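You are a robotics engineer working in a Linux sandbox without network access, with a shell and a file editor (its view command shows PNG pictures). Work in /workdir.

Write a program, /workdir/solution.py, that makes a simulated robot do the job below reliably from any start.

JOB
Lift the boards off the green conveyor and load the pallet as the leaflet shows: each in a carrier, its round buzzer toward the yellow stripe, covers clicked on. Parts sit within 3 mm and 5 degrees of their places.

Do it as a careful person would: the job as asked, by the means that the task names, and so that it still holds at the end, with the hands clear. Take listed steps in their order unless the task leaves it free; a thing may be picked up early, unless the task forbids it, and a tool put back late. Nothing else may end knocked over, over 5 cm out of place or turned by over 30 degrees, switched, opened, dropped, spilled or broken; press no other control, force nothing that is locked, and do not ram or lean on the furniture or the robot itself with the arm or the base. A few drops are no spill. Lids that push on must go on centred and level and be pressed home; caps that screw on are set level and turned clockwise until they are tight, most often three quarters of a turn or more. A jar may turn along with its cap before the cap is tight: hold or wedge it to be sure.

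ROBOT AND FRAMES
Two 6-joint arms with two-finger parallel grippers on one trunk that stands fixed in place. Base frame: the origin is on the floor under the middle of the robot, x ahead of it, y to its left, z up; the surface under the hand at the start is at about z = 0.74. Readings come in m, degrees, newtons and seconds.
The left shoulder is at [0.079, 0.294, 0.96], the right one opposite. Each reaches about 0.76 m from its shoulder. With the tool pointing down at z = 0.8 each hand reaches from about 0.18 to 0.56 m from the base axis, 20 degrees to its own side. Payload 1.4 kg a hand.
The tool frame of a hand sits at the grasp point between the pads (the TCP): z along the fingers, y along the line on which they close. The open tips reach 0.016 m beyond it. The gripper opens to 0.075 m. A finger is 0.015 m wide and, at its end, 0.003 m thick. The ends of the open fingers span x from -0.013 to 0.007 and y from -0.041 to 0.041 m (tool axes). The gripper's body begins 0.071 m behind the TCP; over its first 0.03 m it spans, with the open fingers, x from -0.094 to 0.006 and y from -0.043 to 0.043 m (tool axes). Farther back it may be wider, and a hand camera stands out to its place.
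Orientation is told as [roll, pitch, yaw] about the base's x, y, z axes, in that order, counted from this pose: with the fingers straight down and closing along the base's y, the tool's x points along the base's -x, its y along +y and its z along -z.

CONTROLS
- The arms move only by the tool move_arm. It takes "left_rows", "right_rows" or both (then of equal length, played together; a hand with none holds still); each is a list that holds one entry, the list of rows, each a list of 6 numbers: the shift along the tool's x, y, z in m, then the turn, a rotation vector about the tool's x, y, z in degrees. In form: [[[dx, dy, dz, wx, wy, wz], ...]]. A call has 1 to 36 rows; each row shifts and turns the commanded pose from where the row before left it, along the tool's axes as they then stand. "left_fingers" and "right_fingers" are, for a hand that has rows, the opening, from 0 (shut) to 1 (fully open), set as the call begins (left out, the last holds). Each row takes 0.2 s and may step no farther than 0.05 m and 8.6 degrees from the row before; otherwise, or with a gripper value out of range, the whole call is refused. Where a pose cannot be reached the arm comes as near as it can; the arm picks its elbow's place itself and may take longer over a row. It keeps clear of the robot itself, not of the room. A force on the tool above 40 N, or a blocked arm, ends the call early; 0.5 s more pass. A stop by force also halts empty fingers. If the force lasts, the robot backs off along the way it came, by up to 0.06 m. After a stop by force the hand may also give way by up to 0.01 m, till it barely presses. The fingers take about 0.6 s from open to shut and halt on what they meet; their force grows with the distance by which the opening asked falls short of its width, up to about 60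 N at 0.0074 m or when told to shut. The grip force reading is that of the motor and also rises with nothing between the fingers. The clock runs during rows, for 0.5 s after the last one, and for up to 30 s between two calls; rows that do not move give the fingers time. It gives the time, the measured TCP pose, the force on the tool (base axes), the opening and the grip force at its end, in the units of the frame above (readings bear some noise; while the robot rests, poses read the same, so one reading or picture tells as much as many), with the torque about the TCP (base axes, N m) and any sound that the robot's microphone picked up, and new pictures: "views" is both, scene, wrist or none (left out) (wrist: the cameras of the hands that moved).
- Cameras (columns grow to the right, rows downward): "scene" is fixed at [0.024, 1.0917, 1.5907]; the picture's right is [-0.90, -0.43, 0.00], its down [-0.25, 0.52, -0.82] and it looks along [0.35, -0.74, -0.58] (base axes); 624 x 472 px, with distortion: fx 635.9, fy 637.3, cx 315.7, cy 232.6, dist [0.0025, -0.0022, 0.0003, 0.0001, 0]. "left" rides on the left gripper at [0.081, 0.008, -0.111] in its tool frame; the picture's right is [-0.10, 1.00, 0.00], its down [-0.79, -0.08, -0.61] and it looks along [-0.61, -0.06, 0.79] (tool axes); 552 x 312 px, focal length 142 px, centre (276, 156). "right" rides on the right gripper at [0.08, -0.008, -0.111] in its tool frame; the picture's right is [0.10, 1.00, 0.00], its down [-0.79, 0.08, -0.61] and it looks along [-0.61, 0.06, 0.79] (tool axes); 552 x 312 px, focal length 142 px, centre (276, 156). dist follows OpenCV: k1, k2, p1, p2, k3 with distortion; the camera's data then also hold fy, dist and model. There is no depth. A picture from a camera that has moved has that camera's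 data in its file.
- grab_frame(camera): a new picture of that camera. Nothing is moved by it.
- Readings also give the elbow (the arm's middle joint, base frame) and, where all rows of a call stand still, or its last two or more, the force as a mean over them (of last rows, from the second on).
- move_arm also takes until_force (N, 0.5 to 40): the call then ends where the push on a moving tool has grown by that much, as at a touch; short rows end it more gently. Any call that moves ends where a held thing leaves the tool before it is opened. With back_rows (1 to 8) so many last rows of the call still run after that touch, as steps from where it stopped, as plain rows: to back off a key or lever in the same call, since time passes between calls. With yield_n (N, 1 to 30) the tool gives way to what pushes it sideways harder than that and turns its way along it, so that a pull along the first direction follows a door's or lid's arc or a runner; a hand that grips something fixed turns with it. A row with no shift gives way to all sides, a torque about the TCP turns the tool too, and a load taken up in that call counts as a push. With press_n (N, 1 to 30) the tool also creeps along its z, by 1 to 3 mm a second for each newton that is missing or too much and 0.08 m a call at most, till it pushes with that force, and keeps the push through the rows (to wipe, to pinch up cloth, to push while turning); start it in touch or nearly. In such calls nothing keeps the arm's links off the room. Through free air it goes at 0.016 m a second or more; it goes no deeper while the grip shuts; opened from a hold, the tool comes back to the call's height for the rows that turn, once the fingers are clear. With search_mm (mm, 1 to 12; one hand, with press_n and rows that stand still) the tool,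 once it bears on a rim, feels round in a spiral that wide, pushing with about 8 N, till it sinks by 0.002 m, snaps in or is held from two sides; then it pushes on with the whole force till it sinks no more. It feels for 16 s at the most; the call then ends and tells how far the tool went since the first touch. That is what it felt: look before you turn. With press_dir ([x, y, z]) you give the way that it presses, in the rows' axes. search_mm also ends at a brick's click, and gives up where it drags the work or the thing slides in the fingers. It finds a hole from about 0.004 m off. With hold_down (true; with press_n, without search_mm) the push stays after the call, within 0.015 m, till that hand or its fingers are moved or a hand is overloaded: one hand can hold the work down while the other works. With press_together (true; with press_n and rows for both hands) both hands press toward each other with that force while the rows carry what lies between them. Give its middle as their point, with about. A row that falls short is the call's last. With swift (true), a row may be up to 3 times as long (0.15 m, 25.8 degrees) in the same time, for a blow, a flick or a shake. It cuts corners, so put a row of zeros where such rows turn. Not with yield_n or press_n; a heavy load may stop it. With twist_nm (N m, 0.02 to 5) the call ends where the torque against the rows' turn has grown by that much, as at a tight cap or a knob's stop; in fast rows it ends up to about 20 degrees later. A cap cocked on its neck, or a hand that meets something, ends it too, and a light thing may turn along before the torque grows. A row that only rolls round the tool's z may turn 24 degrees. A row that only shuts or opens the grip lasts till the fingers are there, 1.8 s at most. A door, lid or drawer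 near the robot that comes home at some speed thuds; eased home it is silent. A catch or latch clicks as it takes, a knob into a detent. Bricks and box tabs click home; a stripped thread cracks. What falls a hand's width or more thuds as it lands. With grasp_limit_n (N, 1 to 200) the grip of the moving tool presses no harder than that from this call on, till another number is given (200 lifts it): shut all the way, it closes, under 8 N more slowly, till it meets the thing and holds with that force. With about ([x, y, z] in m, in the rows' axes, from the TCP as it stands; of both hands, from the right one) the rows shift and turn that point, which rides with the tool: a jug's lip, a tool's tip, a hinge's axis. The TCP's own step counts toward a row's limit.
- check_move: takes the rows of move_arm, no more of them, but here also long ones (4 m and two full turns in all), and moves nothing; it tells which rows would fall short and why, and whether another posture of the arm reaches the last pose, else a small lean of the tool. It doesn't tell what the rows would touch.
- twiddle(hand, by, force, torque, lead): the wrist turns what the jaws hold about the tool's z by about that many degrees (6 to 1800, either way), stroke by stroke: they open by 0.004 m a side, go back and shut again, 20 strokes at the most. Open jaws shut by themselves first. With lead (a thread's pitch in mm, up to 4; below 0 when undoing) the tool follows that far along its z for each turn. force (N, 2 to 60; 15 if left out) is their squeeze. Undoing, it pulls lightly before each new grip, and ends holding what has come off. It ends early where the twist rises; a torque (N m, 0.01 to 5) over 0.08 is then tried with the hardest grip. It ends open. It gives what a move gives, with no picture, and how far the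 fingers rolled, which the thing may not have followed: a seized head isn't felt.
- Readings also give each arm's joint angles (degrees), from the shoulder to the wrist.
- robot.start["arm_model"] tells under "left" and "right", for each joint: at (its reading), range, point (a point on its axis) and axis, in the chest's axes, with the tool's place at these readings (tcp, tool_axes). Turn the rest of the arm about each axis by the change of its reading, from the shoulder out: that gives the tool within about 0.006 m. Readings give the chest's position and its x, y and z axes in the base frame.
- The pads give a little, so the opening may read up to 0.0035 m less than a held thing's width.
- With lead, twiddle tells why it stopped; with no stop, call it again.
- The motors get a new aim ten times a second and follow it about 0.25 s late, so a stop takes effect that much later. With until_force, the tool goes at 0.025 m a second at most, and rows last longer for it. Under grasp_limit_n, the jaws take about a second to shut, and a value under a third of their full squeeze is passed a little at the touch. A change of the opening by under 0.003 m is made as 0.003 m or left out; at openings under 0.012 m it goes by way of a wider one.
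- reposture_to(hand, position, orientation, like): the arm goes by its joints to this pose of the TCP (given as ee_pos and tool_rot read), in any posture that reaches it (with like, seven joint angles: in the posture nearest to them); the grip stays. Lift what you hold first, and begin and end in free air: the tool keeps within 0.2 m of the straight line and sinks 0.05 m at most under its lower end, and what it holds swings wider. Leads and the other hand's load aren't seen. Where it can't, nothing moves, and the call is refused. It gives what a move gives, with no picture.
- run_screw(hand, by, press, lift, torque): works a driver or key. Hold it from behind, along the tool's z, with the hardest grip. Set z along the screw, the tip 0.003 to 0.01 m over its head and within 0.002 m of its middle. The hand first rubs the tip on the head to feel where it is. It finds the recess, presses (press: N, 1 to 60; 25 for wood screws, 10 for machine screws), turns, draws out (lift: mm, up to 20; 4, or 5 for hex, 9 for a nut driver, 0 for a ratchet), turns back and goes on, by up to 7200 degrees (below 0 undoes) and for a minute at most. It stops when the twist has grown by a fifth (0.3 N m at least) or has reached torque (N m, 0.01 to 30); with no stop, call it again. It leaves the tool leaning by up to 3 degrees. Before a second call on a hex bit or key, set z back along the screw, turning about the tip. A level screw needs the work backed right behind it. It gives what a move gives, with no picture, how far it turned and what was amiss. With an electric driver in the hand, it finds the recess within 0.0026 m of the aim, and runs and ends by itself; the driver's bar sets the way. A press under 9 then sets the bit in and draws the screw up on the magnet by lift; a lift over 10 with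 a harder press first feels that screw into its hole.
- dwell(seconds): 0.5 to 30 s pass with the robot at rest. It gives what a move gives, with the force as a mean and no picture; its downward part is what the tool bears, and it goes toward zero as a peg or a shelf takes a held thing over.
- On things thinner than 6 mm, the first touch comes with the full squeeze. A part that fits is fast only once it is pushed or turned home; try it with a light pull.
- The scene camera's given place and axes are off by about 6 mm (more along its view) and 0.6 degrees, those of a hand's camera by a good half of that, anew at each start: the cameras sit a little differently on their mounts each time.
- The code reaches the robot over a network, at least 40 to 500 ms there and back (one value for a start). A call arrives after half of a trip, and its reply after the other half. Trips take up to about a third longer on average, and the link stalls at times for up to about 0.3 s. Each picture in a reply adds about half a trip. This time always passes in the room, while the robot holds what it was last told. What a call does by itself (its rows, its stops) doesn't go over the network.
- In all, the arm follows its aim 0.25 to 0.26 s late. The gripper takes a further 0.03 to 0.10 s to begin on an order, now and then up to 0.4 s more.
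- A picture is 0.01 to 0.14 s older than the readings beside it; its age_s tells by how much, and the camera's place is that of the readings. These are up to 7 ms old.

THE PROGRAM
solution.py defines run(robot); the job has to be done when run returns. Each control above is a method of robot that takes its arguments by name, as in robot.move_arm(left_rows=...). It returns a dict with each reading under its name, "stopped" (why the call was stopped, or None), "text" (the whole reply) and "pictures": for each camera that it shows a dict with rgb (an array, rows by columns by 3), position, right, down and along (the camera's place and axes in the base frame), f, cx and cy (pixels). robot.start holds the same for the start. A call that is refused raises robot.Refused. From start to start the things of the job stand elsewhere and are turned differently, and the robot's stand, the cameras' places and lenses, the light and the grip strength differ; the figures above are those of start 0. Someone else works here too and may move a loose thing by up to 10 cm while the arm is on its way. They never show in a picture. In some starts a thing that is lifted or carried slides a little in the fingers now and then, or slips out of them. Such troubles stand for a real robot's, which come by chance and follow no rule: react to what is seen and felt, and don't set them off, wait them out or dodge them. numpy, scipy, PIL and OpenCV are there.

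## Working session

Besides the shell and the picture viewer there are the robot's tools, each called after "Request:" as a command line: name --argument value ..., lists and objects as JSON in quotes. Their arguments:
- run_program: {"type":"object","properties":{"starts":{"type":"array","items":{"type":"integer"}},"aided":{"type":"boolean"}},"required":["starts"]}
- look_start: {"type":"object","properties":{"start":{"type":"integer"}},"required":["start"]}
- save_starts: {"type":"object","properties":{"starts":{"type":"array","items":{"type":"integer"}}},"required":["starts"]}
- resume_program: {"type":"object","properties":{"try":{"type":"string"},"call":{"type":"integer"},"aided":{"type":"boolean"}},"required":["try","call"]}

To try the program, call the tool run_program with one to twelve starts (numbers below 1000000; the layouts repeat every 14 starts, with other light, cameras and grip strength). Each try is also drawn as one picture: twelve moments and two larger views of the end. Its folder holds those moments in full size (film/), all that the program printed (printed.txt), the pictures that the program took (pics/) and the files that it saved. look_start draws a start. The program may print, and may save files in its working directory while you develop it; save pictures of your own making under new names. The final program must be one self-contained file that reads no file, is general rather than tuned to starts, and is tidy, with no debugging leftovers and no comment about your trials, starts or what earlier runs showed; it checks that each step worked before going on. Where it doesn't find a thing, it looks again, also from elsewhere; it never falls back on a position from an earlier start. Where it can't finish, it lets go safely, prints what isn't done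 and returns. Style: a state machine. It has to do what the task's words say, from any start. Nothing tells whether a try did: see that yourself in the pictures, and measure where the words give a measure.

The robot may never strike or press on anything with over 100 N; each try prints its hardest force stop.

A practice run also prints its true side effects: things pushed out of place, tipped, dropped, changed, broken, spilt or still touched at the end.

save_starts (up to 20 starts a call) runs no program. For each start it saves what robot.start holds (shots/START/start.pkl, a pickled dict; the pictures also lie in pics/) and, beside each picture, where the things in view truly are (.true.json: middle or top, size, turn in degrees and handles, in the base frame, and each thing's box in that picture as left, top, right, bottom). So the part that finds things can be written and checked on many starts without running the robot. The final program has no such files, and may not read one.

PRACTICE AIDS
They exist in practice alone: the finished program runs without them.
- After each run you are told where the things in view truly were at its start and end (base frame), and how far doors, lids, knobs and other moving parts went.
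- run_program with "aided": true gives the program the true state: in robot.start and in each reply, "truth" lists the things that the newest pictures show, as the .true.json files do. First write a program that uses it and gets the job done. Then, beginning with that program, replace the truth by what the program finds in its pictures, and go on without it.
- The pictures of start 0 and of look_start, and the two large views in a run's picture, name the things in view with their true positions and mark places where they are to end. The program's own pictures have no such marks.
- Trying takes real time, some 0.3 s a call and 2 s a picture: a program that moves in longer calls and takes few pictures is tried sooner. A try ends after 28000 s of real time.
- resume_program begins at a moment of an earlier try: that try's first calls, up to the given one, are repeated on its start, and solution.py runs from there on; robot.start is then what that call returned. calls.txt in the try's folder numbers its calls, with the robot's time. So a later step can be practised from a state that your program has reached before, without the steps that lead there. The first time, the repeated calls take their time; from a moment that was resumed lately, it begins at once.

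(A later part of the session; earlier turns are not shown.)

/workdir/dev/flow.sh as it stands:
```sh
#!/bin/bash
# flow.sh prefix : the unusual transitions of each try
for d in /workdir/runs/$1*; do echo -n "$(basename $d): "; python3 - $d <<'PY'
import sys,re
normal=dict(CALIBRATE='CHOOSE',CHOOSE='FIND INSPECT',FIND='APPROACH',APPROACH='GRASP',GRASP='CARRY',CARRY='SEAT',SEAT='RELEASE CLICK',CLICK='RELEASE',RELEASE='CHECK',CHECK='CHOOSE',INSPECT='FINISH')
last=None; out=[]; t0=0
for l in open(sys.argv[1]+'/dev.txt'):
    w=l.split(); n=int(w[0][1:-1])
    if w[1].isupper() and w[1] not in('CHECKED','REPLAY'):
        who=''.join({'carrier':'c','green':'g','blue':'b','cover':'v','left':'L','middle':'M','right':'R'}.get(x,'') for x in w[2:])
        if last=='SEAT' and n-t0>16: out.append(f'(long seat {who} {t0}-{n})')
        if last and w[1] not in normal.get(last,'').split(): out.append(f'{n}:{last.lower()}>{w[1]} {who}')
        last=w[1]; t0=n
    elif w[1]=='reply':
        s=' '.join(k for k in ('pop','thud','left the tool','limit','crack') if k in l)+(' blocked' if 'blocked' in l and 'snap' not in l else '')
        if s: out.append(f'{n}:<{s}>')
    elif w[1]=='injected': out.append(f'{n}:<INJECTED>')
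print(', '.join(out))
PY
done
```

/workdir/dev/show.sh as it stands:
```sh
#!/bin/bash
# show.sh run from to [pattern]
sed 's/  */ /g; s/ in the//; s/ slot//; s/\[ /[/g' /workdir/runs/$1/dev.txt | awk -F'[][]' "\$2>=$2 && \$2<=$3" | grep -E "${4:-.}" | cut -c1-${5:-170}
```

Request:
run_program --starts '[1,2,5,6,7,8]' --aided true

```text
start 1: the program ran to its end; ended at 223 s after 115 calls; force stops 0; side effects: none; picture: runs/021_start1/film.png
truly, at the start (base frame, m): board pallet middle [0.407, -0.01, 0.751], turned -105.0 degrees; aluminium board carrier middle [0.51, -0.251, 0.753], turned -93.0 degrees; aluminium board carrier middle [0.566, -0.355, 0.753], turned -82.0 degrees; aluminium board carrier middle [0.413, -0.387, 0.753], turned -63.0 degrees; green controller board middle [0.508, 0.367, 0.805], turned -83.0 degrees; blue controller board middle [0.519, 0.47, 0.805], turned -90.0 degrees; green controller board middle [0.513, 0.26, 0.805], turned -93.0 degrees; transit cover middle [0.6, 0.128, 0.758], turned -83.0 degrees; transit cover middle [0.604, 0.02, 0.758], turned -94.0 degrees; transit cover middle [0.602, -0.13, 0.758], turned -111.0 degrees
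truly, at the end (base frame, m): board pallet middle [0.407, -0.01, 0.751], turned -105.0 degrees; aluminium board carrier middle [0.476, -0.148, 0.765], turned -95.0 degrees; aluminium board carrier middle [0.566, -0.355, 0.753], turned -82.0 degrees; aluminium board carrier middle [0.413, -0.387, 0.753], turned -63.0 degrees; green controller board middle [0.508, 0.367, 0.805], turned -83.0 degrees; blue controller board middle [0.519, 0.47, 0.805], turned -90.0 degrees; green controller board middle [0.513, 0.26, 0.805], turned -93.0 degrees; transit cover middle [0.6, 0.128, 0.758], turned -83.0 degrees; transit cover middle [0.604, 0.02, 0.758], turned -94.0 degrees; transit cover middle [0.602, -0.13, 0.758], turned -111.0 degrees
Not done: the carrier in the left slot.
Not done: the carrier in the middle slot.
Not done: the carrier in the right slot.
Not done: the green board in the right slot.
Not done: the blue board in the middle slot.
Not done: the green board in the left slot.
Not done: the cover in the middle slot.
Not done: the cover in the left slot.
Not done: the cover in the right slot.

start 2: the program ran to its end; ended at 492 s after 300 calls; force stops 0; side effects: none; picture: runs/021_start2/film.png
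truly, at the start (base frame, m): board pallet middle [0.417, 0.015, 0.751], turned -102.0 degrees; aluminium board carrier middle [0.531, -0.24, 0.753], turned -105.0 degrees; aluminium board carrier middle [0.485, -0.348, 0.753], turned -81.0 degrees; aluminium board carrier middle [0.628, -0.458, 0.753], turned -59.0 degrees; green controller board middle [0.521, 0.363, 0.805], turned -79.0 degrees; blue controller board middle [0.521, 0.496, 0.805], turned -96.0 degrees; green controller board middle [0.52, 0.275, 0.805], turned -93.0 degrees; transit cover middle [0.61, 0.107, 0.758], turned -112.0 degrees; transit cover middle [0.643, -0.017, 0.758], turned -86.0 degrees; transit cover middle [0.646, -0.122, 0.758], turned -101.0 degrees
truly, at the end (base frame, m): board pallet middle [0.417, 0.015, 0.751], turned -102.0 degrees; aluminium board carrier middle [0.444, 0.116, 0.766], turned -102.0 degrees; aluminium board carrier middle [0.421, 0.015, 0.766], turned -102.0 degrees; aluminium board carrier middle [0.399, -0.088, 0.766], turned -102.0 degrees; green controller board middle [0.398, -0.089, 0.783], turned -102.0 degrees; blue controller board middle [0.42, 0.015, 0.781], turned -102.0 degrees; green controller board middle [0.443, 0.117, 0.781], turned -103.0 degrees; transit cover middle [0.444, 0.116, 0.79], turned -103.0 degrees; transit cover middle [0.643, -0.017, 0.758], turned -86.0 degrees; transit cover middle [0.646, -0.122, 0.758], turned -101.0 degrees
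Not done: the cover in the middle slot.
Not done: the cover in the right slot.

start 5: the program ran to its end; ended at 540 s after 325 calls; force stops 0; side effects: none; picture: runs/021_start5/film.png
truly, at the start (base frame, m): board pallet middle [0.461, -0.018, 0.751], turned -89.0 degrees; aluminium board carrier middle [0.459, -0.244, 0.753], turned -102.0 degrees; aluminium board carrier middle [0.532, -0.345, 0.753], turned -92.0 degrees; aluminium board carrier middle [0.46, -0.465, 0.753], turned -104.0 degrees; green controller board middle [0.521, 0.364, 0.805], turned -84.0 degrees; blue controller board middle [0.516, 0.486, 0.805], turned -99.0 degrees; green controller board middle [0.512, 0.26, 0.805], turned -90.0 degrees; transit cover middle [0.61, 0.121, 0.758], turned -98.0 degrees; transit cover middle [0.61, 0.012, 0.758], turned -105.0 degrees; transit cover middle [0.609, -0.146, 0.758], turned -95.0 degrees
truly, at the end (base frame, m): board pallet middle [0.461, -0.018, 0.751], turned -89.0 degrees; aluminium board carrier middle [0.463, 0.086, 0.766], turned -89.0 degrees; aluminium board carrier middle [0.466, -0.017, 0.766], turned -89.0 degrees; aluminium board carrier middle [0.467, -0.121, 0.766], turned -89.0 degrees; green controller board middle [0.468, -0.12, 0.781], turned -89.0 degrees; blue controller board middle [0.466, -0.016, 0.781], turned -89.0 degrees; green controller board middle [0.512, 0.26, 0.805], turned -90.0 degrees; transit cover middle [0.61, 0.121, 0.758], turned -98.0 degrees; transit cover middle [0.466, -0.017, 0.79], turned -89.0 degrees; transit cover middle [0.467, -0.121, 0.79], turned -89.0 degrees
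Not done: the green board in the left slot.
Not done: the cover in the left slot.

start 6: the program ran to its end; ended at 743 s after 387 calls; force stops 0; side effects: none; picture: runs/021_start6/film.png
truly, at the start (base frame, m): board pallet middle [0.434, 0.032, 0.751], turned -100.0 degrees; aluminium board carrier middle [0.591, -0.227, 0.753], turned -60.0 degrees; aluminium board carrier middle [0.429, -0.233, 0.753], turned -89.0 degrees; aluminium board carrier middle [0.428, -0.343, 0.753], turned -126.0 degrees; green controller board middle [0.51, 0.369, 0.805], turned -81.0 degrees; blue controller board middle [0.512, 0.489, 0.805], turned -96.0 degrees; green controller board middle [0.522, 0.284, 0.805], turned -91.0 degrees; transit cover middle [0.601, 0.092, 0.758], turned -81.0 degrees; transit cover middle [0.608, -0.006, 0.758], turned -89.0 degrees; transit cover middle [0.611, -0.106, 0.758], turned -89.0 degrees
truly, at the end (base frame, m): board pallet middle [0.434, 0.032, 0.751], turned -100.0 degrees; aluminium board carrier middle [0.421, -0.071, 0.766], turned -100.0 degrees; aluminium board carrier middle [0.455, 0.134, 0.766], turned -100.0 degrees; aluminium board carrier middle [0.438, 0.031, 0.766], turned -99.0 degrees; green controller board middle [0.421, -0.072, 0.781], turned -99.0 degrees; blue controller board middle [0.438, 0.031, 0.781], turned -99.0 degrees; green controller board middle [0.453, 0.133, 0.781], turned -100.0 degrees; transit cover middle [0.455, 0.134, 0.79], turned -100.0 degrees; transit cover middle [0.438, 0.031, 0.79], turned -99.0 degrees; transit cover middle [0.421, -0.071, 0.79], turned -99.0 degrees

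start 7: the program ran to its end; ended at 542 s after 320 calls; force stops 0; side effects: none; picture: runs/021_start7/film.png
truly, at the start (base frame, m): board pallet middle [0.423, 0.015, 0.751], turned -103.0 degrees; aluminium board carrier middle [0.421, -0.238, 0.753], turned -75.0 degrees; aluminium board carrier middle [0.567, -0.356, 0.753], turned -97.0 degrees; aluminium board carrier middle [0.411, -0.457, 0.753], turned -105.0 degrees; green controller board middle [0.52, 0.37, 0.805], turned -84.0 degrees; blue controller board middle [0.516, 0.473, 0.805], turned -102.0 degrees; green controller board middle [0.529, 0.277, 0.805], turned -93.0 degrees; transit cover middle [0.619, 0.103, 0.758], turned -66.0 degrees; transit cover middle [0.613, -0.006, 0.758], turned -92.0 degrees; transit cover middle [0.61, -0.159, 0.758], turned -57.0 degrees
truly, at the end (base frame, m): board pallet middle [0.423, 0.015, 0.751], turned -103.0 degrees; aluminium board carrier middle [0.451, 0.115, 0.766], turned -103.0 degrees; aluminium board carrier middle [0.428, 0.014, 0.766], turned -103.0 degrees; aluminium board carrier middle [0.404, -0.087, 0.766], turned -102.0 degrees; green controller board middle [0.405, -0.088, 0.781], turned -102.0 degrees; blue controller board middle [0.428, 0.014, 0.781], turned -103.0 degrees; green controller board middle [0.451, 0.115, 0.781], turned -103.0 degrees; transit cover middle [0.451, 0.115, 0.79], turned -103.0 degrees; transit cover middle [0.428, 0.014, 0.79], turned -103.0 degrees; transit cover middle [0.404, -0.087, 0.79], turned -102.0 degrees

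start 8: the program ran to its end; ended at 555 s after 295 calls; force stops 0; side effects: none; picture: runs/021_start8/film.png
truly, at the start (base frame, m): board pallet middle [0.43, 0.021, 0.751], turned -105.0 degrees; aluminium board carrier middle [0.485, -0.241, 0.753], turned -90.0 degrees; aluminium board carrier middle [0.52, -0.344, 0.753], turned -104.0 degrees; aluminium board carrier middle [0.482, -0.489, 0.753], turned -119.0 degrees; green controller board middle [0.521, 0.366, 0.805], turned -80.0 degrees; blue controller board middle [0.514, 0.476, 0.805], turned -89.0 degrees; green controller board middle [0.52, 0.275, 0.805], turned -93.0 degrees; transit cover middle [0.61, 0.095, 0.758], turned -90.0 degrees; transit cover middle [0.61, -0.007, 0.758], turned -89.0 degrees; transit cover middle [0.608, -0.114, 0.758], turned -87.0 degrees
truly, at the end (base frame, m): board pallet middle [0.43, 0.021, 0.751], turned -105.0 degrees; aluminium board carrier middle [0.462, 0.121, 0.766], turned -105.0 degrees; aluminium board carrier middle [0.434, 0.02, 0.766], turned -105.0 degrees; aluminium board carrier middle [0.408, -0.081, 0.766], turned -105.0 degrees; green controller board middle [0.408, -0.08, 0.783], turned -104.0 degrees; blue controller board middle [0.434, 0.021, 0.781], turned -105.0 degrees; green controller board middle [0.463, 0.121, 0.781], turned -105.0 degrees; transit cover middle [0.462, 0.121, 0.79], turned -105.0 degrees; transit cover middle [0.434, 0.02, 0.79], turned -105.0 degrees; transit cover middle [0.408, -0.081, 0.79], turned -105.0 degrees
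```

```bash
cd /workdir/dev; ./flow.sh 021
```

```text
021_start1: 32:<left the tool>, 32:carry>RECOVER cL, 34:recover>SEEK cL, 36:seek>APPROACH cL, 38:approach>SEEK cL, 40:seek>APPROACH cL, 42:approach>SEEK cL, 44:seek>APPROACH cL, 46:approach>SEEK cL, 48:seek>APPROACH cL, 50:approach>SEEK cL, 52:seek>APPROACH cL, 54:approach>SEEK cL, 56:seek>APPROACH cL, 58:approach>SEEK cL, 58:seek>CHOOSE cL, 62:approach>FIND cM, 66:approach>FIND cM, 70:approach>FIND cM, 74:approach>FIND cM, 78:approach>FIND cM, 82:approach>FIND cM, 86:approach>FIND cM, 86:find>CHOOSE cM, 90:approach>FIND cR, 94:approach>FIND cR, 98:approach>FIND cR, 102:approach>FIND cR, 106:approach>FIND cR, 110:approach>FIND cR, 114:approach>FIND cR, 114:find>CHOOSE cR
021_start2: (long seat cL 31-69), 69:seat>SET_DOWN cL, 75:set_down>CHOOSE cL, 75:choose>APPROACH cL, 220:approach>FIND vM, 222:approach>FIND vM, 224:approach>FIND vM, 226:approach>FIND vM, 228:approach>FIND vM, 230:approach>FIND vM, 232:approach>FIND vM, 232:find>CHOOSE vM, (long seat vL 244-278), 285:approach>FIND vR, 287:approach>FIND vR, 289:approach>FIND vR, 291:approach>FIND vR, 293:approach>FIND vR, 295:approach>FIND vR, 297:approach>FIND vR, 297:find>CHOOSE vR
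021_start5: 30:<left the tool>, 30:carry>RECOVER cL, 32:recover>SEEK cL, 34:seek>APPROACH cL, 130:check>SEEK gR, 132:seek>APPROACH gR, 153:check>APPROACH gR, 162:grasp>DRAG gR, 165:drag>RELEASE gR, 197:approach>FIND gL, 201:approach>CLEAR gL, 203:clear>APPROACH gL, 205:approach>CLEAR gL, 207:clear>APPROACH gL, 209:approach>CLEAR gL, 211:clear>APPROACH gL, 213:approach>CLEAR gL, 215:clear>APPROACH gL, 217:approach>CLEAR gL, 219:clear>APPROACH gL, 221:approach>CLEAR gL, 223:clear>APPROACH gL, 225:approach>CLEAR gL, 227:clear>APPROACH gL, 229:approach>CLEAR gL, 231:clear>APPROACH gL, 233:approach>CLEAR gL, 235:clear>APPROACH gL, 237:approach>CLEAR gL, 239:clear>APPROACH gL, 241:approach>CLEAR gL, 243:clear>APPROACH gL, 243:approach>CHOOSE gL, (long seat vM 257-279), 295:<left the tool>, 295:carry>RECOVER vR, 297:recover>SEEK vR, 299:seek>APPROACH vR
021_start6: (long seat cL 33-75), 75:seat>SET_DOWN cL, 81:set_down>CHOOSE cL, 81:choose>APPROACH cL, (long seat cL 92-140), 222:check>APPROACH gR, 230:grasp>DRAG gR, 233:drag>RELEASE gR
021_start7: (long seat cL 31-75), (long seat cM 92-110), 207:check>APPROACH gL, 214:grasp>DRAG gL, 217:drag>RELEASE gL
021_start8: 168:check>APPROACH gL, 175:grasp>DRAG gL, 178:drag>RELEASE gL, (long seat vR 255-287)
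```

```bash
cd /workdir/dev; ./show.sh 021_start1 30 40 "" 190 | grep -v colour; ./show.sh 021_start1 58 63 "" 190 | grep -v colour; echo; ./show.sh 021_start2 217 222 "" 190| grep -v colour; ./show.sh 021_start2 28 69 "plan|miss|to " 110 | sed 's/(\[.*//' | head -30; grep plan ../runs/021_start2/dev.txt | cut -c1-30 | tr '\n' ' '
```

```text
[30] held 0.62 [9.42 0.03 0.28 -0.11 -2.94 -0.19]
[30] CARRY carrier left
[32] reply STOP stopped in row 6 (right hand): the held thing left the tool; the commanded pose is now the measured one
[32] RECOVER carrier left
[34] SEEK carrier left
[36] pallet 0.91 [1.47 -1.28 -0.46 -0.09 -0.18 -0.22]
[36] judge 0.46 0.7 [470.01 -145.34 746.98 -1.48 -0.48 -3.08]
[36] judge 0.39 0.7 [464.63 -142.39 757.87 1.92 3.6 -3.34]
[36] sought [470.01 -145.34 746.98 -1.48 -0.48 -3.08] [90.13 -220.15 -5.85 -1.51 -0.75 11.32] ([0.476, -0.148, 0.765], -5.0, 14, [0.74, 0.789])
[36] APPROACH carrier left
[36] plan right -28 55 [470.01 -145.34 746.98 -1.48 -0.48 -3.08] ([0.476, -0.148, 0.765], -5.0, 14, [0.74, 0.789])
[38] pallet 0.78 [-0.7 -1.1 -0.99 -0.63 -0.17 -0.42]
[38] judge 0.25 0.71 [468.23 -147.18 746.42 -0.23 1.38 -5.13]
[38] SEEK carrier left
[40] pallet 0.89 [-0.16 0.54 -0.39 0.31 0.04 0.37]
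[40] judge 0.56 0.74 [473.8 -149.11 740.29 1.87 -1.16 -3.41]
[40] judge 0.38 0.67 [458.74 -150.61 762.93 0.53 4.4 -6.86]
[40] sought [473.8 -149.11 740.29 1.87 -1.16 -3.41] [95.38 -222.58 -12.48 2.03 -0.89 11.32] ([0.476, -0.148, 0.765], -5.0, 14, [0.74, 0.789])
[40] APPROACH carrier left
[40] plan right -28 55 [473.8 -149.11 740.29 1.87 -1.16 -3.41] ([0.476, -0.148, 0.765], -5.0, 14, [0.74, 0.789])
[58] pallet 0.86 [-0.98 2.03 -0.72 -0.21 -0.08 0.05]
[58] judge 0.21 0.7 [477.54 -143.69 738.3 3.92 -2.4 -1.7 ]
[58] SEEK carrier left
[58] CHOOSE carrier left
[58] FIND carrier middle
[60] judge 0.72 0.94 [569.96 -353.87 740.16 -0.02 0. 9.06]
[60] judge 0.76 0.93 [417.35 -388.81 739.84 -0.17 -0.07 27.53]
[60] judge 0.55 0.6 [480.51 -138.69 739.67 -0.12 0.07 -14.09]
[60] APPROACH carrier middle
[60] plan right -6 76 [480.51 -138.69 739.67 -0.12 0.07 -14.09] ([0.476, -0.148, 0.765], -5.0, 14, [0.74, 0.789])
[62] judge 0.35 0.49 [476.11 -144.5 740.04 0.04 -0.1 -5.1 ]
[62] FIND carrier middle

[217] CHECK green board left
[218] pallet 0.8 [0.82 2.29 1.97 0.03 -0.07 0.29]
[218] carrier 0.82 [-0.01 -1.26 -0.14]
[218] judge 0.7 0.78 [444.15 115.89 774.06 -0.81 -0. -12.4 ]
[218] CHECKED green board left [-0.66 0.38 -1.42 -0.84 -0.09 0.1 ] 1.49 [] ([0.442, 0.116, 0.781], -12.0, 0, [0.775, 0.788])
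[218] CHOOSE green board left
[218] FIND cover middle
[220] judge 0.72 0.96 [643.49 -18.74 739.62 -0.01 0.03 4.69]
[220] judge 0.72 0.96 [646.58 -124.02 740.07 -0.04 0.02 -10.88]
[220] judge 0.8 0.96 [611.01 105.03 739.67 -0.17 0.01 -22.38]
[220] judge 0.15 0.18 [715.75 -98.95 739.73 0.01 -0.01 -61.41]
[220] APPROACH cover middle
[220] FIND cover middle
[222] judge 0.75 0.96 [645.13 -15.09 739.89 0. 0.05 4.56]
[222] judge 0.69 0.96 [648.98 -121.12 740.22 -0.07 0.03 -10.44]
[222] judge 0.84 0.97 [612.4 108.26 739.71 -0.09 -0.02 -22.06]
[222] judge 0.11 0.22 [720.28 -93.44 739.66 -0. -0.01 -58.49]
[222] APPROACH cover middle
[222] FIND cover middle
[31] miss [2.31 -0.72 35.12 0.19 0.28 0.76] [-1.9 -5.4 -0.9] 
[32] to 21.2 [-0.72 5.16 4.64 1.13 -0.12 0.2 ] [0.3 1.5 -1.06 -0.5 1.27 0.52]
[33] miss [-1.06 4.91 26.02 0.97 -0.15 0.23] [-0.5 -2.4 -0.4] 
[34] to 18.2 [-0.31 -2.42 -5.02 -0.34 0.29 -0.06] [-0.15 1.14 0.03 -0.31 1.3 0.26]
[35] miss [-6.64 -0.44 13.08 -0.27 -0.09 -0.11] [0.3 1.2 0.5] 
[36] to 11.6 [-1.78 -0.9 -2.04 -0.19 0.33 -0.05] [-0.27 1.09 -1.22 -0.75 -0.19 -0.8 ]
[37] miss [-1.47 -0.89 9.39 -0.19 0.18 0.07] [-2.7 -4.1 -0.4] 
[38] to 2.4 [-1. -1.05 -0.83 -0.4 0.2 0.16] [-0.27 1.01 0.58 -1.06 0.45 -0.56]
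[39] miss [2.55 -1.04 1.41 -0.08 0.75 0.41] [-0.7 -1. 0.5] 
[40] to -2.5 [0.01 1.17 3.14 -0.12 -0.09 0.4 ] [0.31 1.22 0.93 -1.06 1.23 0.97]
[41] miss [4.61 -0.32 -0.14 -0.24 -0.5 -0.38] [-2. -2.9 2. ] 
[42] to 18.2 [-2.01 -2.94 -7.94 -0.9 0.33 0.08] [0.28 -2.28 -0.05 0.24 -0.3 0.52]
[43] miss [-7.83 -3.16 9.38 -1.14 0.35 0.14] [0.7 2.3 -1.3] 
[44] to 10.7 [-0.43 1.94 4.24 -0.03 0.13 0.26] [-0.32 -0.79 0.3 -1.88 -0.12 -0.51]
[45] miss [-0.05 3.02 15.08 0.11 -1.11 0.92] [-1.4 -2.7 -0.4] 
[46] to 18.2 [-1.34 0.74 -0.95 -0.27 0.07 0.02] [-0.46 0.37 0.32 -0.7 -0.27 0.38]
[47] miss [-1.13 0.48 18.45 -0.35 1.47 0.07] [-3.1 -5. -0.9] 
[48] to 13.2 [-0.47 1.72 0.27 0.24 0.32 -0.12] [0.3 -2.41 1.69 -1.77 1.6 0.19]
[49] miss [-1.19 0.6 11.9 0.02 0.01 -0.77] [3.3 3. -1.4] 
[50] to 4.9 [2.34 2.37 4.15 0.68 -0.44 -0.15] [-0.16 -1.91 1.04 -1.06 -0.36 -0.66]
[51] miss [0.62 4.14 8.67 0.59 -0.43 0.06] [2. 4. -1.2] 
[52] to -2.5 [1.71 5.65 9.67 1.03 -0.67 0.13] [-0.51 1.21 1.68 -1.46 -0.42 -0.53]
[53] miss [1.56 6.31 8.04 1.18 -0.14 0.25] [-0.5 1.5 6.4] 
[54] to 18.2 [0.81 -0.71 -2.82 -0.19 0.15 0.01] [-0.17 -2.59 -0.27 -0.17 1.55 0.47]
[55] miss [-0.11 -1.7 13.88 -0.39 -0.24 0.02] [0.5 1.1 -2. ] 
[56] to 6.9 [0.67 0.12 -0.56 0.42 -0.13 -0.1 ] [-0.29 1.01 -0.43 -0.37 -0.14 0.4 ]
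[57] miss [1.94 0.62 7.68 0.65 -0.43 -0.01] [-1.1 -3.8 -0.3] 
[58] to -2.5 [-0.03 1.11 3. 0.23 -0.08 -0.07] [-0.01 0.77 -0.04 -0.53 -0.19 0.31]
[59] miss [5.25 0.68 0.21 0.35 -0.13 -0.07] [-2.3 -5.2 0.3] 
[60] to 18.2 [1.11 2.45 0.99 0.65 -0.12 0.01] [0.35 -2.3 -0.46 0.46 0.9 0.5 ]
[21]   plan right -40 50 [ 528 [75]   plan right -40 50 [ 532 [98]   plan right -10 66 [ 482 [128]   plan right -38 123 [ 6 [150]   plan left -18 68 [522. [174]   plan left -16 88 [521. [196]   plan left -6 87 [518.7 [234]   plan left -30 118 [611 
```

```bash
cd /workdir/dev; ./show.sh 021_start2 23 43 "held|down|pallet" 110 ; grep plan ../runs/021_start[67]/dev.txt | cut -d: -f2 | cut -c1-26 | tr '\n' ' '; ./show.sh 021_start7 24 40 "held|down|miss" 70; echo; ./show.sh 021_start5 126 132 "miss|CHECKED|judge|sought|carrier " 170; ./show.sh 021_start5 195 205 "judge|bar" 100;  grep -h "CHECKED.*board\|dragged" ../runs/021*/dev.txt | sed 's/ in the//; s/ slot//; s/  */ /g; s/CHECKED//; s/board//' | cut -c1-120
```

```text
[26] down [-0.99 0.46 -0.54 0.1 0.24 0.02]
[28] held 0.68 [-0.18 -0.15 0.67 -0.33 0.25 0.08]
[31] pallet 0.91 [-0.31 1.34 2.66 0.35 0.05 -0.08]
[31] held 0.68 [4.16 -0.25 0.6 0. -0.3 0.4 ]
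[33] pallet 0.9 [-0.23 0.17 -0.08 0.01 -0.01 -0.04]
[33] held 0.71 [3.71 -0.47 0.8 -0.12 -0.35 0.4 ]
[35] pallet 0.9 [2.13 -1.68 -0.22 -0.06 0.01 -0.26]
[35] held 0.61 [3.5 -0.49 -0.12 0.08 -1.74 0.5 ]
[35] held 0.64 [0.01 -0.19 0.68 -0.09 -0.68 0.06]
[35] held 0.61 [3.83 -0.5 -0.22 0.05 -1.82 0.5 ]
[35] held 0.6 [0.58 -0.22 0.64 -0.13 -0.98 0.09]
[35] held 0.59 [1.49 -0.3 0.39 -0.01 -1.18 0.25]
[35] held 0.11 [0.27 -0.26 2.54 0.04 -16.49 0.07]
[35] held 0.28 [1.67 0. 1.04 -0.03 16.48 -0.02]
[37] pallet 0.89 [0.17 -0.21 0.09 -0.03 0.08 0.02]
[37] held 0.64 [0.36 -0.13 0.46 -0.1 -0.7 0.19]
[39] pallet 0.89 [-0.38 -0.1 -0.11 -0.02 -0.05 0.04]
[39] held 0.66 [3.48 -0.4 0.47 0.18 -0.16 0.47]
[41] pallet 0.9 [-2.41 2.02 0.11 0.05 -0.04 0.3 ]
[41] held 0.63 [5.21 0.06 0.2 0.12 -0.55 0.04]
[43] pallet 0.88 [0.89 0.19 1.21 0.16 0.1 -0.05]
[43] held 0.67 [0.28 -0.11 0.48 0.05 -0.38 0.06]
[21]   plan right -42 48 [ [81]   plan right -42 46 [ [145]   plan right -16 67  [168]   plan right -20 103 [196]   plan left -22 69 [ [223]   plan right -6 83 [ [240]   plan left -18 87 [ [266]   plan left -10 85 [ [291]   plan right -42 90  [324]   plan left -34 117  [356]   plan right -34 112 [21]   plan right -42 47 [ [80]   plan right -16 69 [ [115]   plan right -6 90 [ [141]   plan left -22 69 [ [163]   plan left -16 82 [ [187]   plan left -10 85 [ [207]   plan left -6 78 [4 [223]   plan left -42 114  [253]   plan left -34 117  [286]   plan right -32 112 [26] down [-0.81 1.64 -0.98 0.23 0.05 -0.02]
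[28] held 0.5 [3.33 -0.05 0.48 -0.37 0. -0.31]
[31] held 0.62 [4.49 0.04 0.63 -0.43 -0.35 -0.74]
[31] miss [0.83 -2.07 38.09 -0.26 0.2 -0.03] [-2.2 -4.1 -0.5] ([0.445,
[33] held 0.63 [1.45 -0.62 1.26 -0.41 0.45 -0.04]
[33] miss [-2.61 -1.57 19.06 -0.12 1. 0.58] [0.2 0.6 0.1] ([0.445, 0.1
[35] held 0.66 [1.36 -0.63 1.38 -0.43 0.35 -0.01]
[35] miss [-0.85 0.85 14.76 0.1 0.26 0.5 ] [-1.3 -4.4 -0.6] ([0.447, 0
[37] held 0.57 [1.36 -0.62 0.47 -0.34 -1.09 0.04]
[37] held 0.61 [-1.61 -0.34 0.96 -0.53 -0.05 -0.45]
[37] miss [-2.57 3.64 9. 0.55 -0.41 -0.34] [-2.8 -5.1 -0.4] ([0.448, 0
[39] held 0.61 [-1.58 -0.37 1.3 -0.67 -0.28 -0.34]
[39] miss [-0.87 6.33 9.12 0.73 -0.83 0.45] [-0.1 1.2 3.9] ([0.451, 0.

[126] carrier 0.66 [0.03 -0.15 -0.12]
[126] miss [1.25 -2.75 3.4 -0.32 -0.5 0.24] [0.6 0.1 1.5] ([0.467, -0.124, 0.785], 2.0, 1, [0.778, 0.792])
[130] carrier 0.62 [0.36 -0.14 -0.11]
[130] judge 0.24 0.37 [468.77 -121.51 776.41 -3.11 -0.04 0.9 ]
[130] CHECKED green board right [-0.11 0.1 0.65 -2.98 -0.17 -0.23] 0 [] ([0.468, -0.126, 0.783], 2.0, 3, [0.775, 0.791])
[132] judge 0.46 0.32 [514.88 -143.73 739. 3.64 2.49 13.33]
[132] judge 0.53 0.67 [468.89 -128.39 773.8 -1.83 0.01 1.65]
[132] judge 0.56 0.68 [467.74 -128.34 775.24 -2.44 0.21 1.81]
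[132] sought [467.74 -128.34 775.24 -2.44 0.21 1.81] [1.21 -5.04 0.9 -2.33 0.02 0.75] ([0.468, -0.126, 0.783], 2.0, 3, [0.775, 0.791])
[195] judge 0.51 0.56 [508.48 264.97 797.23 0.06 0.09 -0.2 ]
[195] judge 0.46 0.42 [507.87 265.32 797.54 0.08 0.04 179.7 ]
[199] judge 0.52 0.56 [509.38 264.36 797.31 0.05 0.11 -0.24]
[199] judge 0.43 0.43 [508.87 264.67 797.58 0.02 0.02 179.72]
[201] judge 0.64 0.66 [511.23 262.12 795.41 0.07 0.11 -0.39]
[201] judge 0.5 0.46 [510.86 262.18 796.38 0.25 -0.15 179.62]
[201] bar 23 [2.71 1.62 4.53]
[205] judge 0.64 0.65 [511.77 260.3 797.17 0.09 -0.12 -0.64]
[205] judge 0.52 0.44 [511.38 260.39 798.25 0. -0.12 179.33]
[205] bar 23 [2.72 1.63 4.51]
[172]  green  right [-0.35 -0.82 -0.74 -0.21 1.2 -0.07] 1.43 [] ([0.398, -0.089, 0.783], -12.0, 2, [0.775, 0.791])
[194]  blue  middle [-0.79 -0.19 -0.91 0.06 -0.19 0.1 ] 1.51 [] ([0.42, 0.015, 0.781], -12.0, 0, [0.775, 0.788])
[218]  green  left [-0.66 0.38 -1.42 -0.84 -0.09 0.1 ] 1.49 [] ([0.442, 0.116, 0.781], -12.0, 0, [0.775, 0.788])
[130]  green  right [-0.11 0.1 0.65 -2.98 -0.17 -0.23] 0 [] ([0.468, -0.126, 0.783], 2.0, 3, [0.775, 0.791])
[153]  green  right [-2.1 -2.16 3.79 -1.71 -0.19 -0.05] 1.14 [] ([0.468, -0.123, 0.783], 1.0, 3, [0.775, 0.791])
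[163] dragged [-0.72 4.33] [-1.1 -3.4 3.7]
[169]  green  right [ 1.39 1.08 -2.72 0.19 -0.37 -0.3 ] 1.23 [] ([0.467, -0.12, 0.781], 1.0, 0, [0.775, 0.788])
[193]  blue  middle [-0.4 -1.29 -0.51 -0.53 -0.11 -0.29] 1.39 [] ([0.466, -0.019, 0.781], 1.0, 0, [0.775, 0.788])
[222]  green  right [ 1.8 -0.16 1.84 -0.26 -3.51 -0.28] 1.19 [] ([0.425, -0.073, 0.783], -10.0, 2, [0.775, 0.791])
[231] dragged [-1.8 -0.54] [ 2.5 -0.2 3.7]
[237]  green  right [ 0.24 0.2 -3.14 1.9 0.01 0.53] 1.32 [] ([0.419, -0.072, 0.781], -9.0, 0, [0.775, 0.788])
[264]  blue  middle [-0.34 -0.62 -0.46 -0.06 -0.01 0.18] 1.48 [] ([0.437, 0.031, 0.781], -9.0, 0, [0.775, 0.788])
[288]  green  left [-0.84 -0.97 -1.31 -0.01 0.21 -0.05] 1.4 [] ([0.453, 0.133, 0.781], -10.0, 0, [0.775, 0.788])
[161]  green  right [ 0.89 -1.17 -1.05 -0.17 -0.16 -0.26] 1.27 [] ([0.404, -0.088, 0.781], -12.0, 0, [0.775, 0.788])
[185]  blue  middle [ 0.46 -0.76 -0.56 -0.16 -0.09 -0.07] 1.39 [] ([0.428, 0.014, 0.781], -13.0, 0, [0.775, 0.788])
[207]  green  left [-1.98 -0.3 -0.25 0.78 1.15 0.41] 1.23 [] ([0.447, 0.115, 0.783], -13.0, 2, [0.775, 0.791])
[215] dragged [4.11 1.93] [-5.6 1.3 1.6]
[221]  green  left [ 1.35 0.9 -1.3 -0.81 -0.13 -0.01] 1.44 [] ([0.452, 0.116, 0.781], -13.0, 0, [0.775, 0.788])
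[121]  green  right [-0. 0.42 1.01 1.55 0. 0.42] 1.39 [] ([0.406, -0.08, 0.783], -14.0, 3, [0.775, 0.791])
[146]  blue  middle [-0.84 0.54 -0.69 -0.73 -0.19 -0.33] 1.48 [] ([0.433, 0.021, 0.781], -15.0, 0, [0.775, 0.788])
[168]  green  left [-0.91 -1.18 0.12 -0.94 1.47 -0.09] 1.34 [] ([0.459, 0.12, 0.783], -15.0, 2, [0.775, 0.791])
[176] dragged [2.04 1.11] [-5.3 0.5 1.6]
[182]  green  left [ 1.51 0.31 -1.13 -0.57 0.08 -0.18] 1.43 [] ([0.463, 0.121, 0.781], -15.0, 0, [0.775, 0.788])
```

```bash
cd /workdir; ls; ls dev dev/src; wc -l dev/src/*.py; cat solution.py
```

```text
dev
pics
runs
shots
solution.py
start0
dev:
__pycache__
arm.py
ba.py
board.pkl
calib.py
carrier.pkl
collect.py
cover.pkl
crop.py
dbg.py
edit.py
flow.sh
kin.py
mont.py
mounts.pkl
old
palobs2.pkl
plot.py
rec.py
replay.py
shapes0.py
show.sh
src
stats.py
t1.py
t10.py
t11.py
t12.py
t13.py
t14.py
t15.py
t16.py
t17.py
t18.py
t19.py
t2.py
t20.py
t21.py
t22.py
t23.py
t24.py
t25.py
t26.py
t27.py
t28.py
t3.py
t30.py
t4.py
t40.py
t5.py
t6.py
t7.py
t8.py
t9.py
toolobs.pkl
vis.py
wrapper.py

dev/src:
a_geo.py
b_shapes.py
c_vision.py
d_arm.py
e_world.py
f_job.py
   90 dev/src/a_geo.py
  140 dev/src/b_shapes.py
  248 dev/src/c_vision.py
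  186 dev/src/d_arm.py
  108 dev/src/e_world.py
  549 dev/src/f_job.py
 1321 total
import sys; sys.path.insert(0,'/workdir/dev')
from rec import *
def run(robot):
    m=build(); robot=Rec(robot); m.P=robot.p; m.TRUTH=robot.truth
    open('main.py','w').write(open('/tmp/main_built.py').read())
    try: m.run(robot)
    finally: robot.save()
```

```bash
cd /workdir/dev/src; cat a_geo.py b_shapes.py
```

```text
"""Load the board pallet: three carriers, then green, blue and green boards, then three covers.

Every part is found in the hand cameras' pictures by fitting a small solid model to it. A held
part and its place are measured in the same picture, so the arms' own errors drop out.

A part's frame has its origin under its middle, z up, and x along its length, pointing away from
the pallet's yellow stripe. Models are written in mm, all else in m.
"""
import re
from dataclasses import dataclass
from enum import Enum, auto

import cv2
import numpy as np
from scipy import sparse
from scipy.sparse.linalg import splu
from scipy.spatial import ConvexHull
from scipy.spatial.transform import Rotation

MM = 0.001
DEG = np.pi / 180
TABLE_Z = 0.74
BELT_Z = 0.798


# ---------------------------------------------------------------- poses

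DOWN = np.diag([-1.0, 1.0, -1.0])


def pose(position=(0, 0, 0), axes=np.eye(3)):
    T = np.eye(4)
    T[:3, :3], T[:3, 3] = axes, position
    return T


def euler(roll, pitch, yaw):
    return Rotation.from_euler("xyz", [roll, pitch, yaw], degrees=True).as_matrix()


def shift(x, y, z, yaw=0):
    """A pose from mm and degrees."""
    return pose(np.array([x, y, z]) * MM, euler(0, 0, yaw))


def inverse(T):
    return pose(-T[:3, :3].T @ T[:3, 3], T[:3, :3].T)


def apply(T, points):
    return np.asarray(points) @ T[:3, :3].T + T[:3, 3]


def moved(T, step):
    """T after a shift and a rotation vector in its own axes."""
    return T @ pose(step[:3], Rotation.from_rotvec(step[3:]).as_matrix())


def step_to(A, B):
    """The step that `moved` needs to get from A to B."""
    D = inverse(A) @ B
    return np.r_[D[:3, 3], Rotation.from_matrix(D[:3, :3]).as_rotvec()]


def offset(A, B):
    """Where B lies as seen from A, in mm and degrees."""
    return step_to(A, B) / units(1, 1, 1, 1, 1, 1)


def units(*mm_and_degrees):
    return np.array(mm_and_degrees) * [MM, MM, MM, DEG, DEG, DEG]


def yaw_of(T):
    return np.arctan2(T[1, 0], T[0, 0]) / DEG


def levelled(T, z):
    return pose((T[0, 3], T[1, 3], z), euler(0, 0, yaw_of(T)))


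def distance(A, B):
    return np.linalg.norm(A[:2, 3] - B[:2, 3])


def tool_at(x, y, z, tilt, yaw=0):
    """A tool pose whose fingers point down and, by `tilt` degrees, away from the robot."""
    return pose((x, y, z), euler(0, -tilt, yaw) @ DOWN)


# ---------------------------------------------------------------- models

# Colours of top faces, of flanks that face the part's middle, and of flanks that face outward.
PAINT = {
    "table": [(102, 116, 118)] * 3,
    "belt": [(41, 52, 38)] * 3,
    "finger": [(42, 40, 38)] * 3,
    "plate": [(62, 60, 57), (40, 40, 38), (40, 40, 38)],
    "yellow": [(200, 160, 40)] * 3,
    "guide": [(172, 161, 138), (105, 95, 78), (105, 95, 78)],
    "metal": [(144, 137, 121), (100, 95, 82), (83, 87, 82)],
    "orange": [(190, 100, 40), (125, 64, 26), (125, 64, 26)],
    "clear": [(72, 88, 106)] * 3,
    "green": [(56, 88, 56)] * 3,
    "blue": [(58, 84, 118)] * 3,
    "plug": [(120, 105, 85), (88, 78, 62), (88, 78, 62)],
    "black": [(40, 38, 34), (20, 20, 20), (20, 20, 20)],
    "white": [(165, 160, 145)] * 3,
}


class Shape:
    """Convex solids, and those of their edges that a picture shows."""

    def __init__(self):
        self.solids = []
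        self.edges = np.zeros((0, 2, 3))

    def line(self, points):
        points = np.array(points, float) * MM
        self.edges = np.r_[self.edges, np.stack([points[:-1], points[1:]], 1)]

    def solid(self, corners, paint):
        corners = np.array(corners, float) * MM
        planes = ConvexHull(corners).equations
        planes = planes[np.unique(planes.round(5), axis=0, return_index=True)[1]]
        outward = planes[:, :2] @ corners.mean(0)[:2] > 0.02
        kinds = np.where(np.abs(planes[:, 2]) > 0.5, 0, 1 + outward)
        self.solids.append((planes, corners, np.array(PAINT[paint], np.float32)[kinds], paint == "clear"))

    def prism(self, low, high, paint, edges="all"):
        self.solid(low + high, paint)
        if edges:
            self.line(high + high[:1])
        if edges == "all":
            self.line(low + low[:1])
            for pair in zip(low, high):
                self.line(pair)

    def box(self, x, y, z, paint, edges="all"):
        corners = (x[0], y[0]), (x[1], y[0]), (x[1], y[1]), (x[0], y[1])
        self.prism(*[[(*c, h) for c in corners] for h in z], paint, edges)

    def rod(self, x, y, z, radius, paint, sides=10):
        angles = np.arange(sides) * 2 * np.pi / sides
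        self.prism(*[[(x + radius * np.cos(a), y + radius * np.sin(a), h) for a in angles] for h in z], paint, "top")


def joined(items, traced):
    """One shape from several (shape, pose) items, with the edges of the `traced` shapes."""
    whole = Shape()
    for shape, T in items:
        whole.solids += [(planes @ inverse(T), apply(T, corners), *looks) for planes, corners, *looks in shape.solids]
        if shape in traced:
            whole.edges = np.r_[whole.edges, apply(T, shape.edges)]
    return whole


CORNERS = ((-1, -1), (-1, 1), (1, -1), (1, 1))
SLOT_X, SLOT_PITCH = 4.25, 104.55


def pallet_shape():
    shape = Shape()
    shape.box((-67.8, 67.5), (-160, 160), (3.6, 13), "plate")
    shape.box((-66.3, -56.8), (-156.2, 156.2), (12, 13.45), "yellow", "top")
    profile = [(0, 13), (0, 19), (1.95, 22.15), (5.25, 22.15), (5.25, 13)]
    for y0 in (-SLOT_PITCH, 0, SLOT_PITCH):
        for a, b in CORNERS:
            shape.prism(*[[(SLOT_X + a * x, y0 + b * (34.95 + u), z) for u, z in profile] for x in (34, 56.35)], "guide")
            shape.prism(*[[(SLOT_X + a * (51.1 + u), y0 + b * y, z) for u, z in profile] for y in (17.9, 35.15)], "guide")
    return shape


def carrier_shape():
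    shape = Shape()
    x, inner, outer, floor, top = 50, 32.55, 34.05, 2.25, 25.9
    shape.box((-x, x), (-inner, inner), (0, floor), "metal", None)
    for b in (-1, 1):
        shape.box((-x, x), (b * inner, b * outer), (0, top), "metal", "top")
        shape.box((b * 48.65, b * 50.35), (-6.55, 6.55), (floor, 24.8), "metal")
        shape.line([(-x, b * outer, top), (-x, b * outer, 0), (x, b * outer, 0), (x, b * outer, top)])
        shape.line([(b * x, -inner, top), (b * x, -inner, floor), (b * x, inner, floor), (b * x, inner, top)])
        shape.line([(b * x, -inner, 0), (b * x, inner, 0)])
    for a, b in CORNERS:
        shape.rod(a * 42.3, b * 27.45, (floor, 22.55), 4.35, "metal")
    return shape


def board_shape(colour):
    shape = Shape()
    face = 3.1
    shape.box((-47, 47), (-30.95, 30.95), (1.9, face), colour)
    for a, b in CORNERS:
        shape.rod(a * 43.9, b * 27.75, (2, 3.2), 2.95, "white", 8)
        shape.rod(a * 43.9, b * 27.75, (2, 3.3), 1.6, "black", 5)
    shape.rod(-37.15, -12.2, (face, 12.9), 6.55, "black")
    for x, y, top in (((-33.3, 38.4), (-28.35, -21.65), 11.75), ((-36.1, 38), (20.2, 27.2), 12.4),
                      ((-43.1, -37.15), (-0.95, 6.85), 12.75), ((37.7, 44.05), (-5.7, 15), 12.1)):
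        shape.box(x, y, (face, top), "plug")
    shape.box((-9, 3), (-6.9, 5.1), (face, 5), "black", None)
    shape.box((-8, 1.9), (-5.6, 4.05), (4, 5.05), "white", "top")
    for x, y, a, b in ((10.85, -8.95, 2.3, 2.3), (13.4, 5.05, 2.3, 2.3), (22.3, -5.5, 4.8, 2)):
        shape.box((x - a, x + a), (y - b, y + b), (face, 4.5), "black", "top")
    return shape


def cover_shape():
    shape = Shape()
    shape.box((-53, 53), (-36.8, 36.8), (0, 20.6), "clear")
    shape.box((-26.95, 26.95), (-6.65, 6.65), (21.7, 35.7), "orange")
    return shape


def hand_shape(opening):
    """The gripper in the tool's frame, with the outlines of its fingers as edges."""
    shape = Shape()
    shape.box((-94, 8), (-70, 70), (-125, -64), "finger", None)
    pad = [(-42, 0.4, -40), (-18.2, 0.4, 1.4), (-5.1, 0.4, 15.8), (6.1, 0.4, 15.8)]
    back = [(6.1, 2.85, 15.8), (6.65, 7.5, -12), (6.7, 23.2, -49.9)]
    root = [(6.7, 0.4, -66), (6.7, 27, -66), (-57, 0.4, -66), (6.65, 0.4, -12)]
    for side in (-1, 1):
        def placed(points):
            return [(x, side * (opening / MM / 2 + y), z) for x, y, z in points]
        shape.line(placed(pad + back))
        shape.solid(placed(pad + back[:2] + root[3:]), "finger")
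        shape.solid(placed(pad[:1] + back[1:] + root), "finger")
    return shape
```

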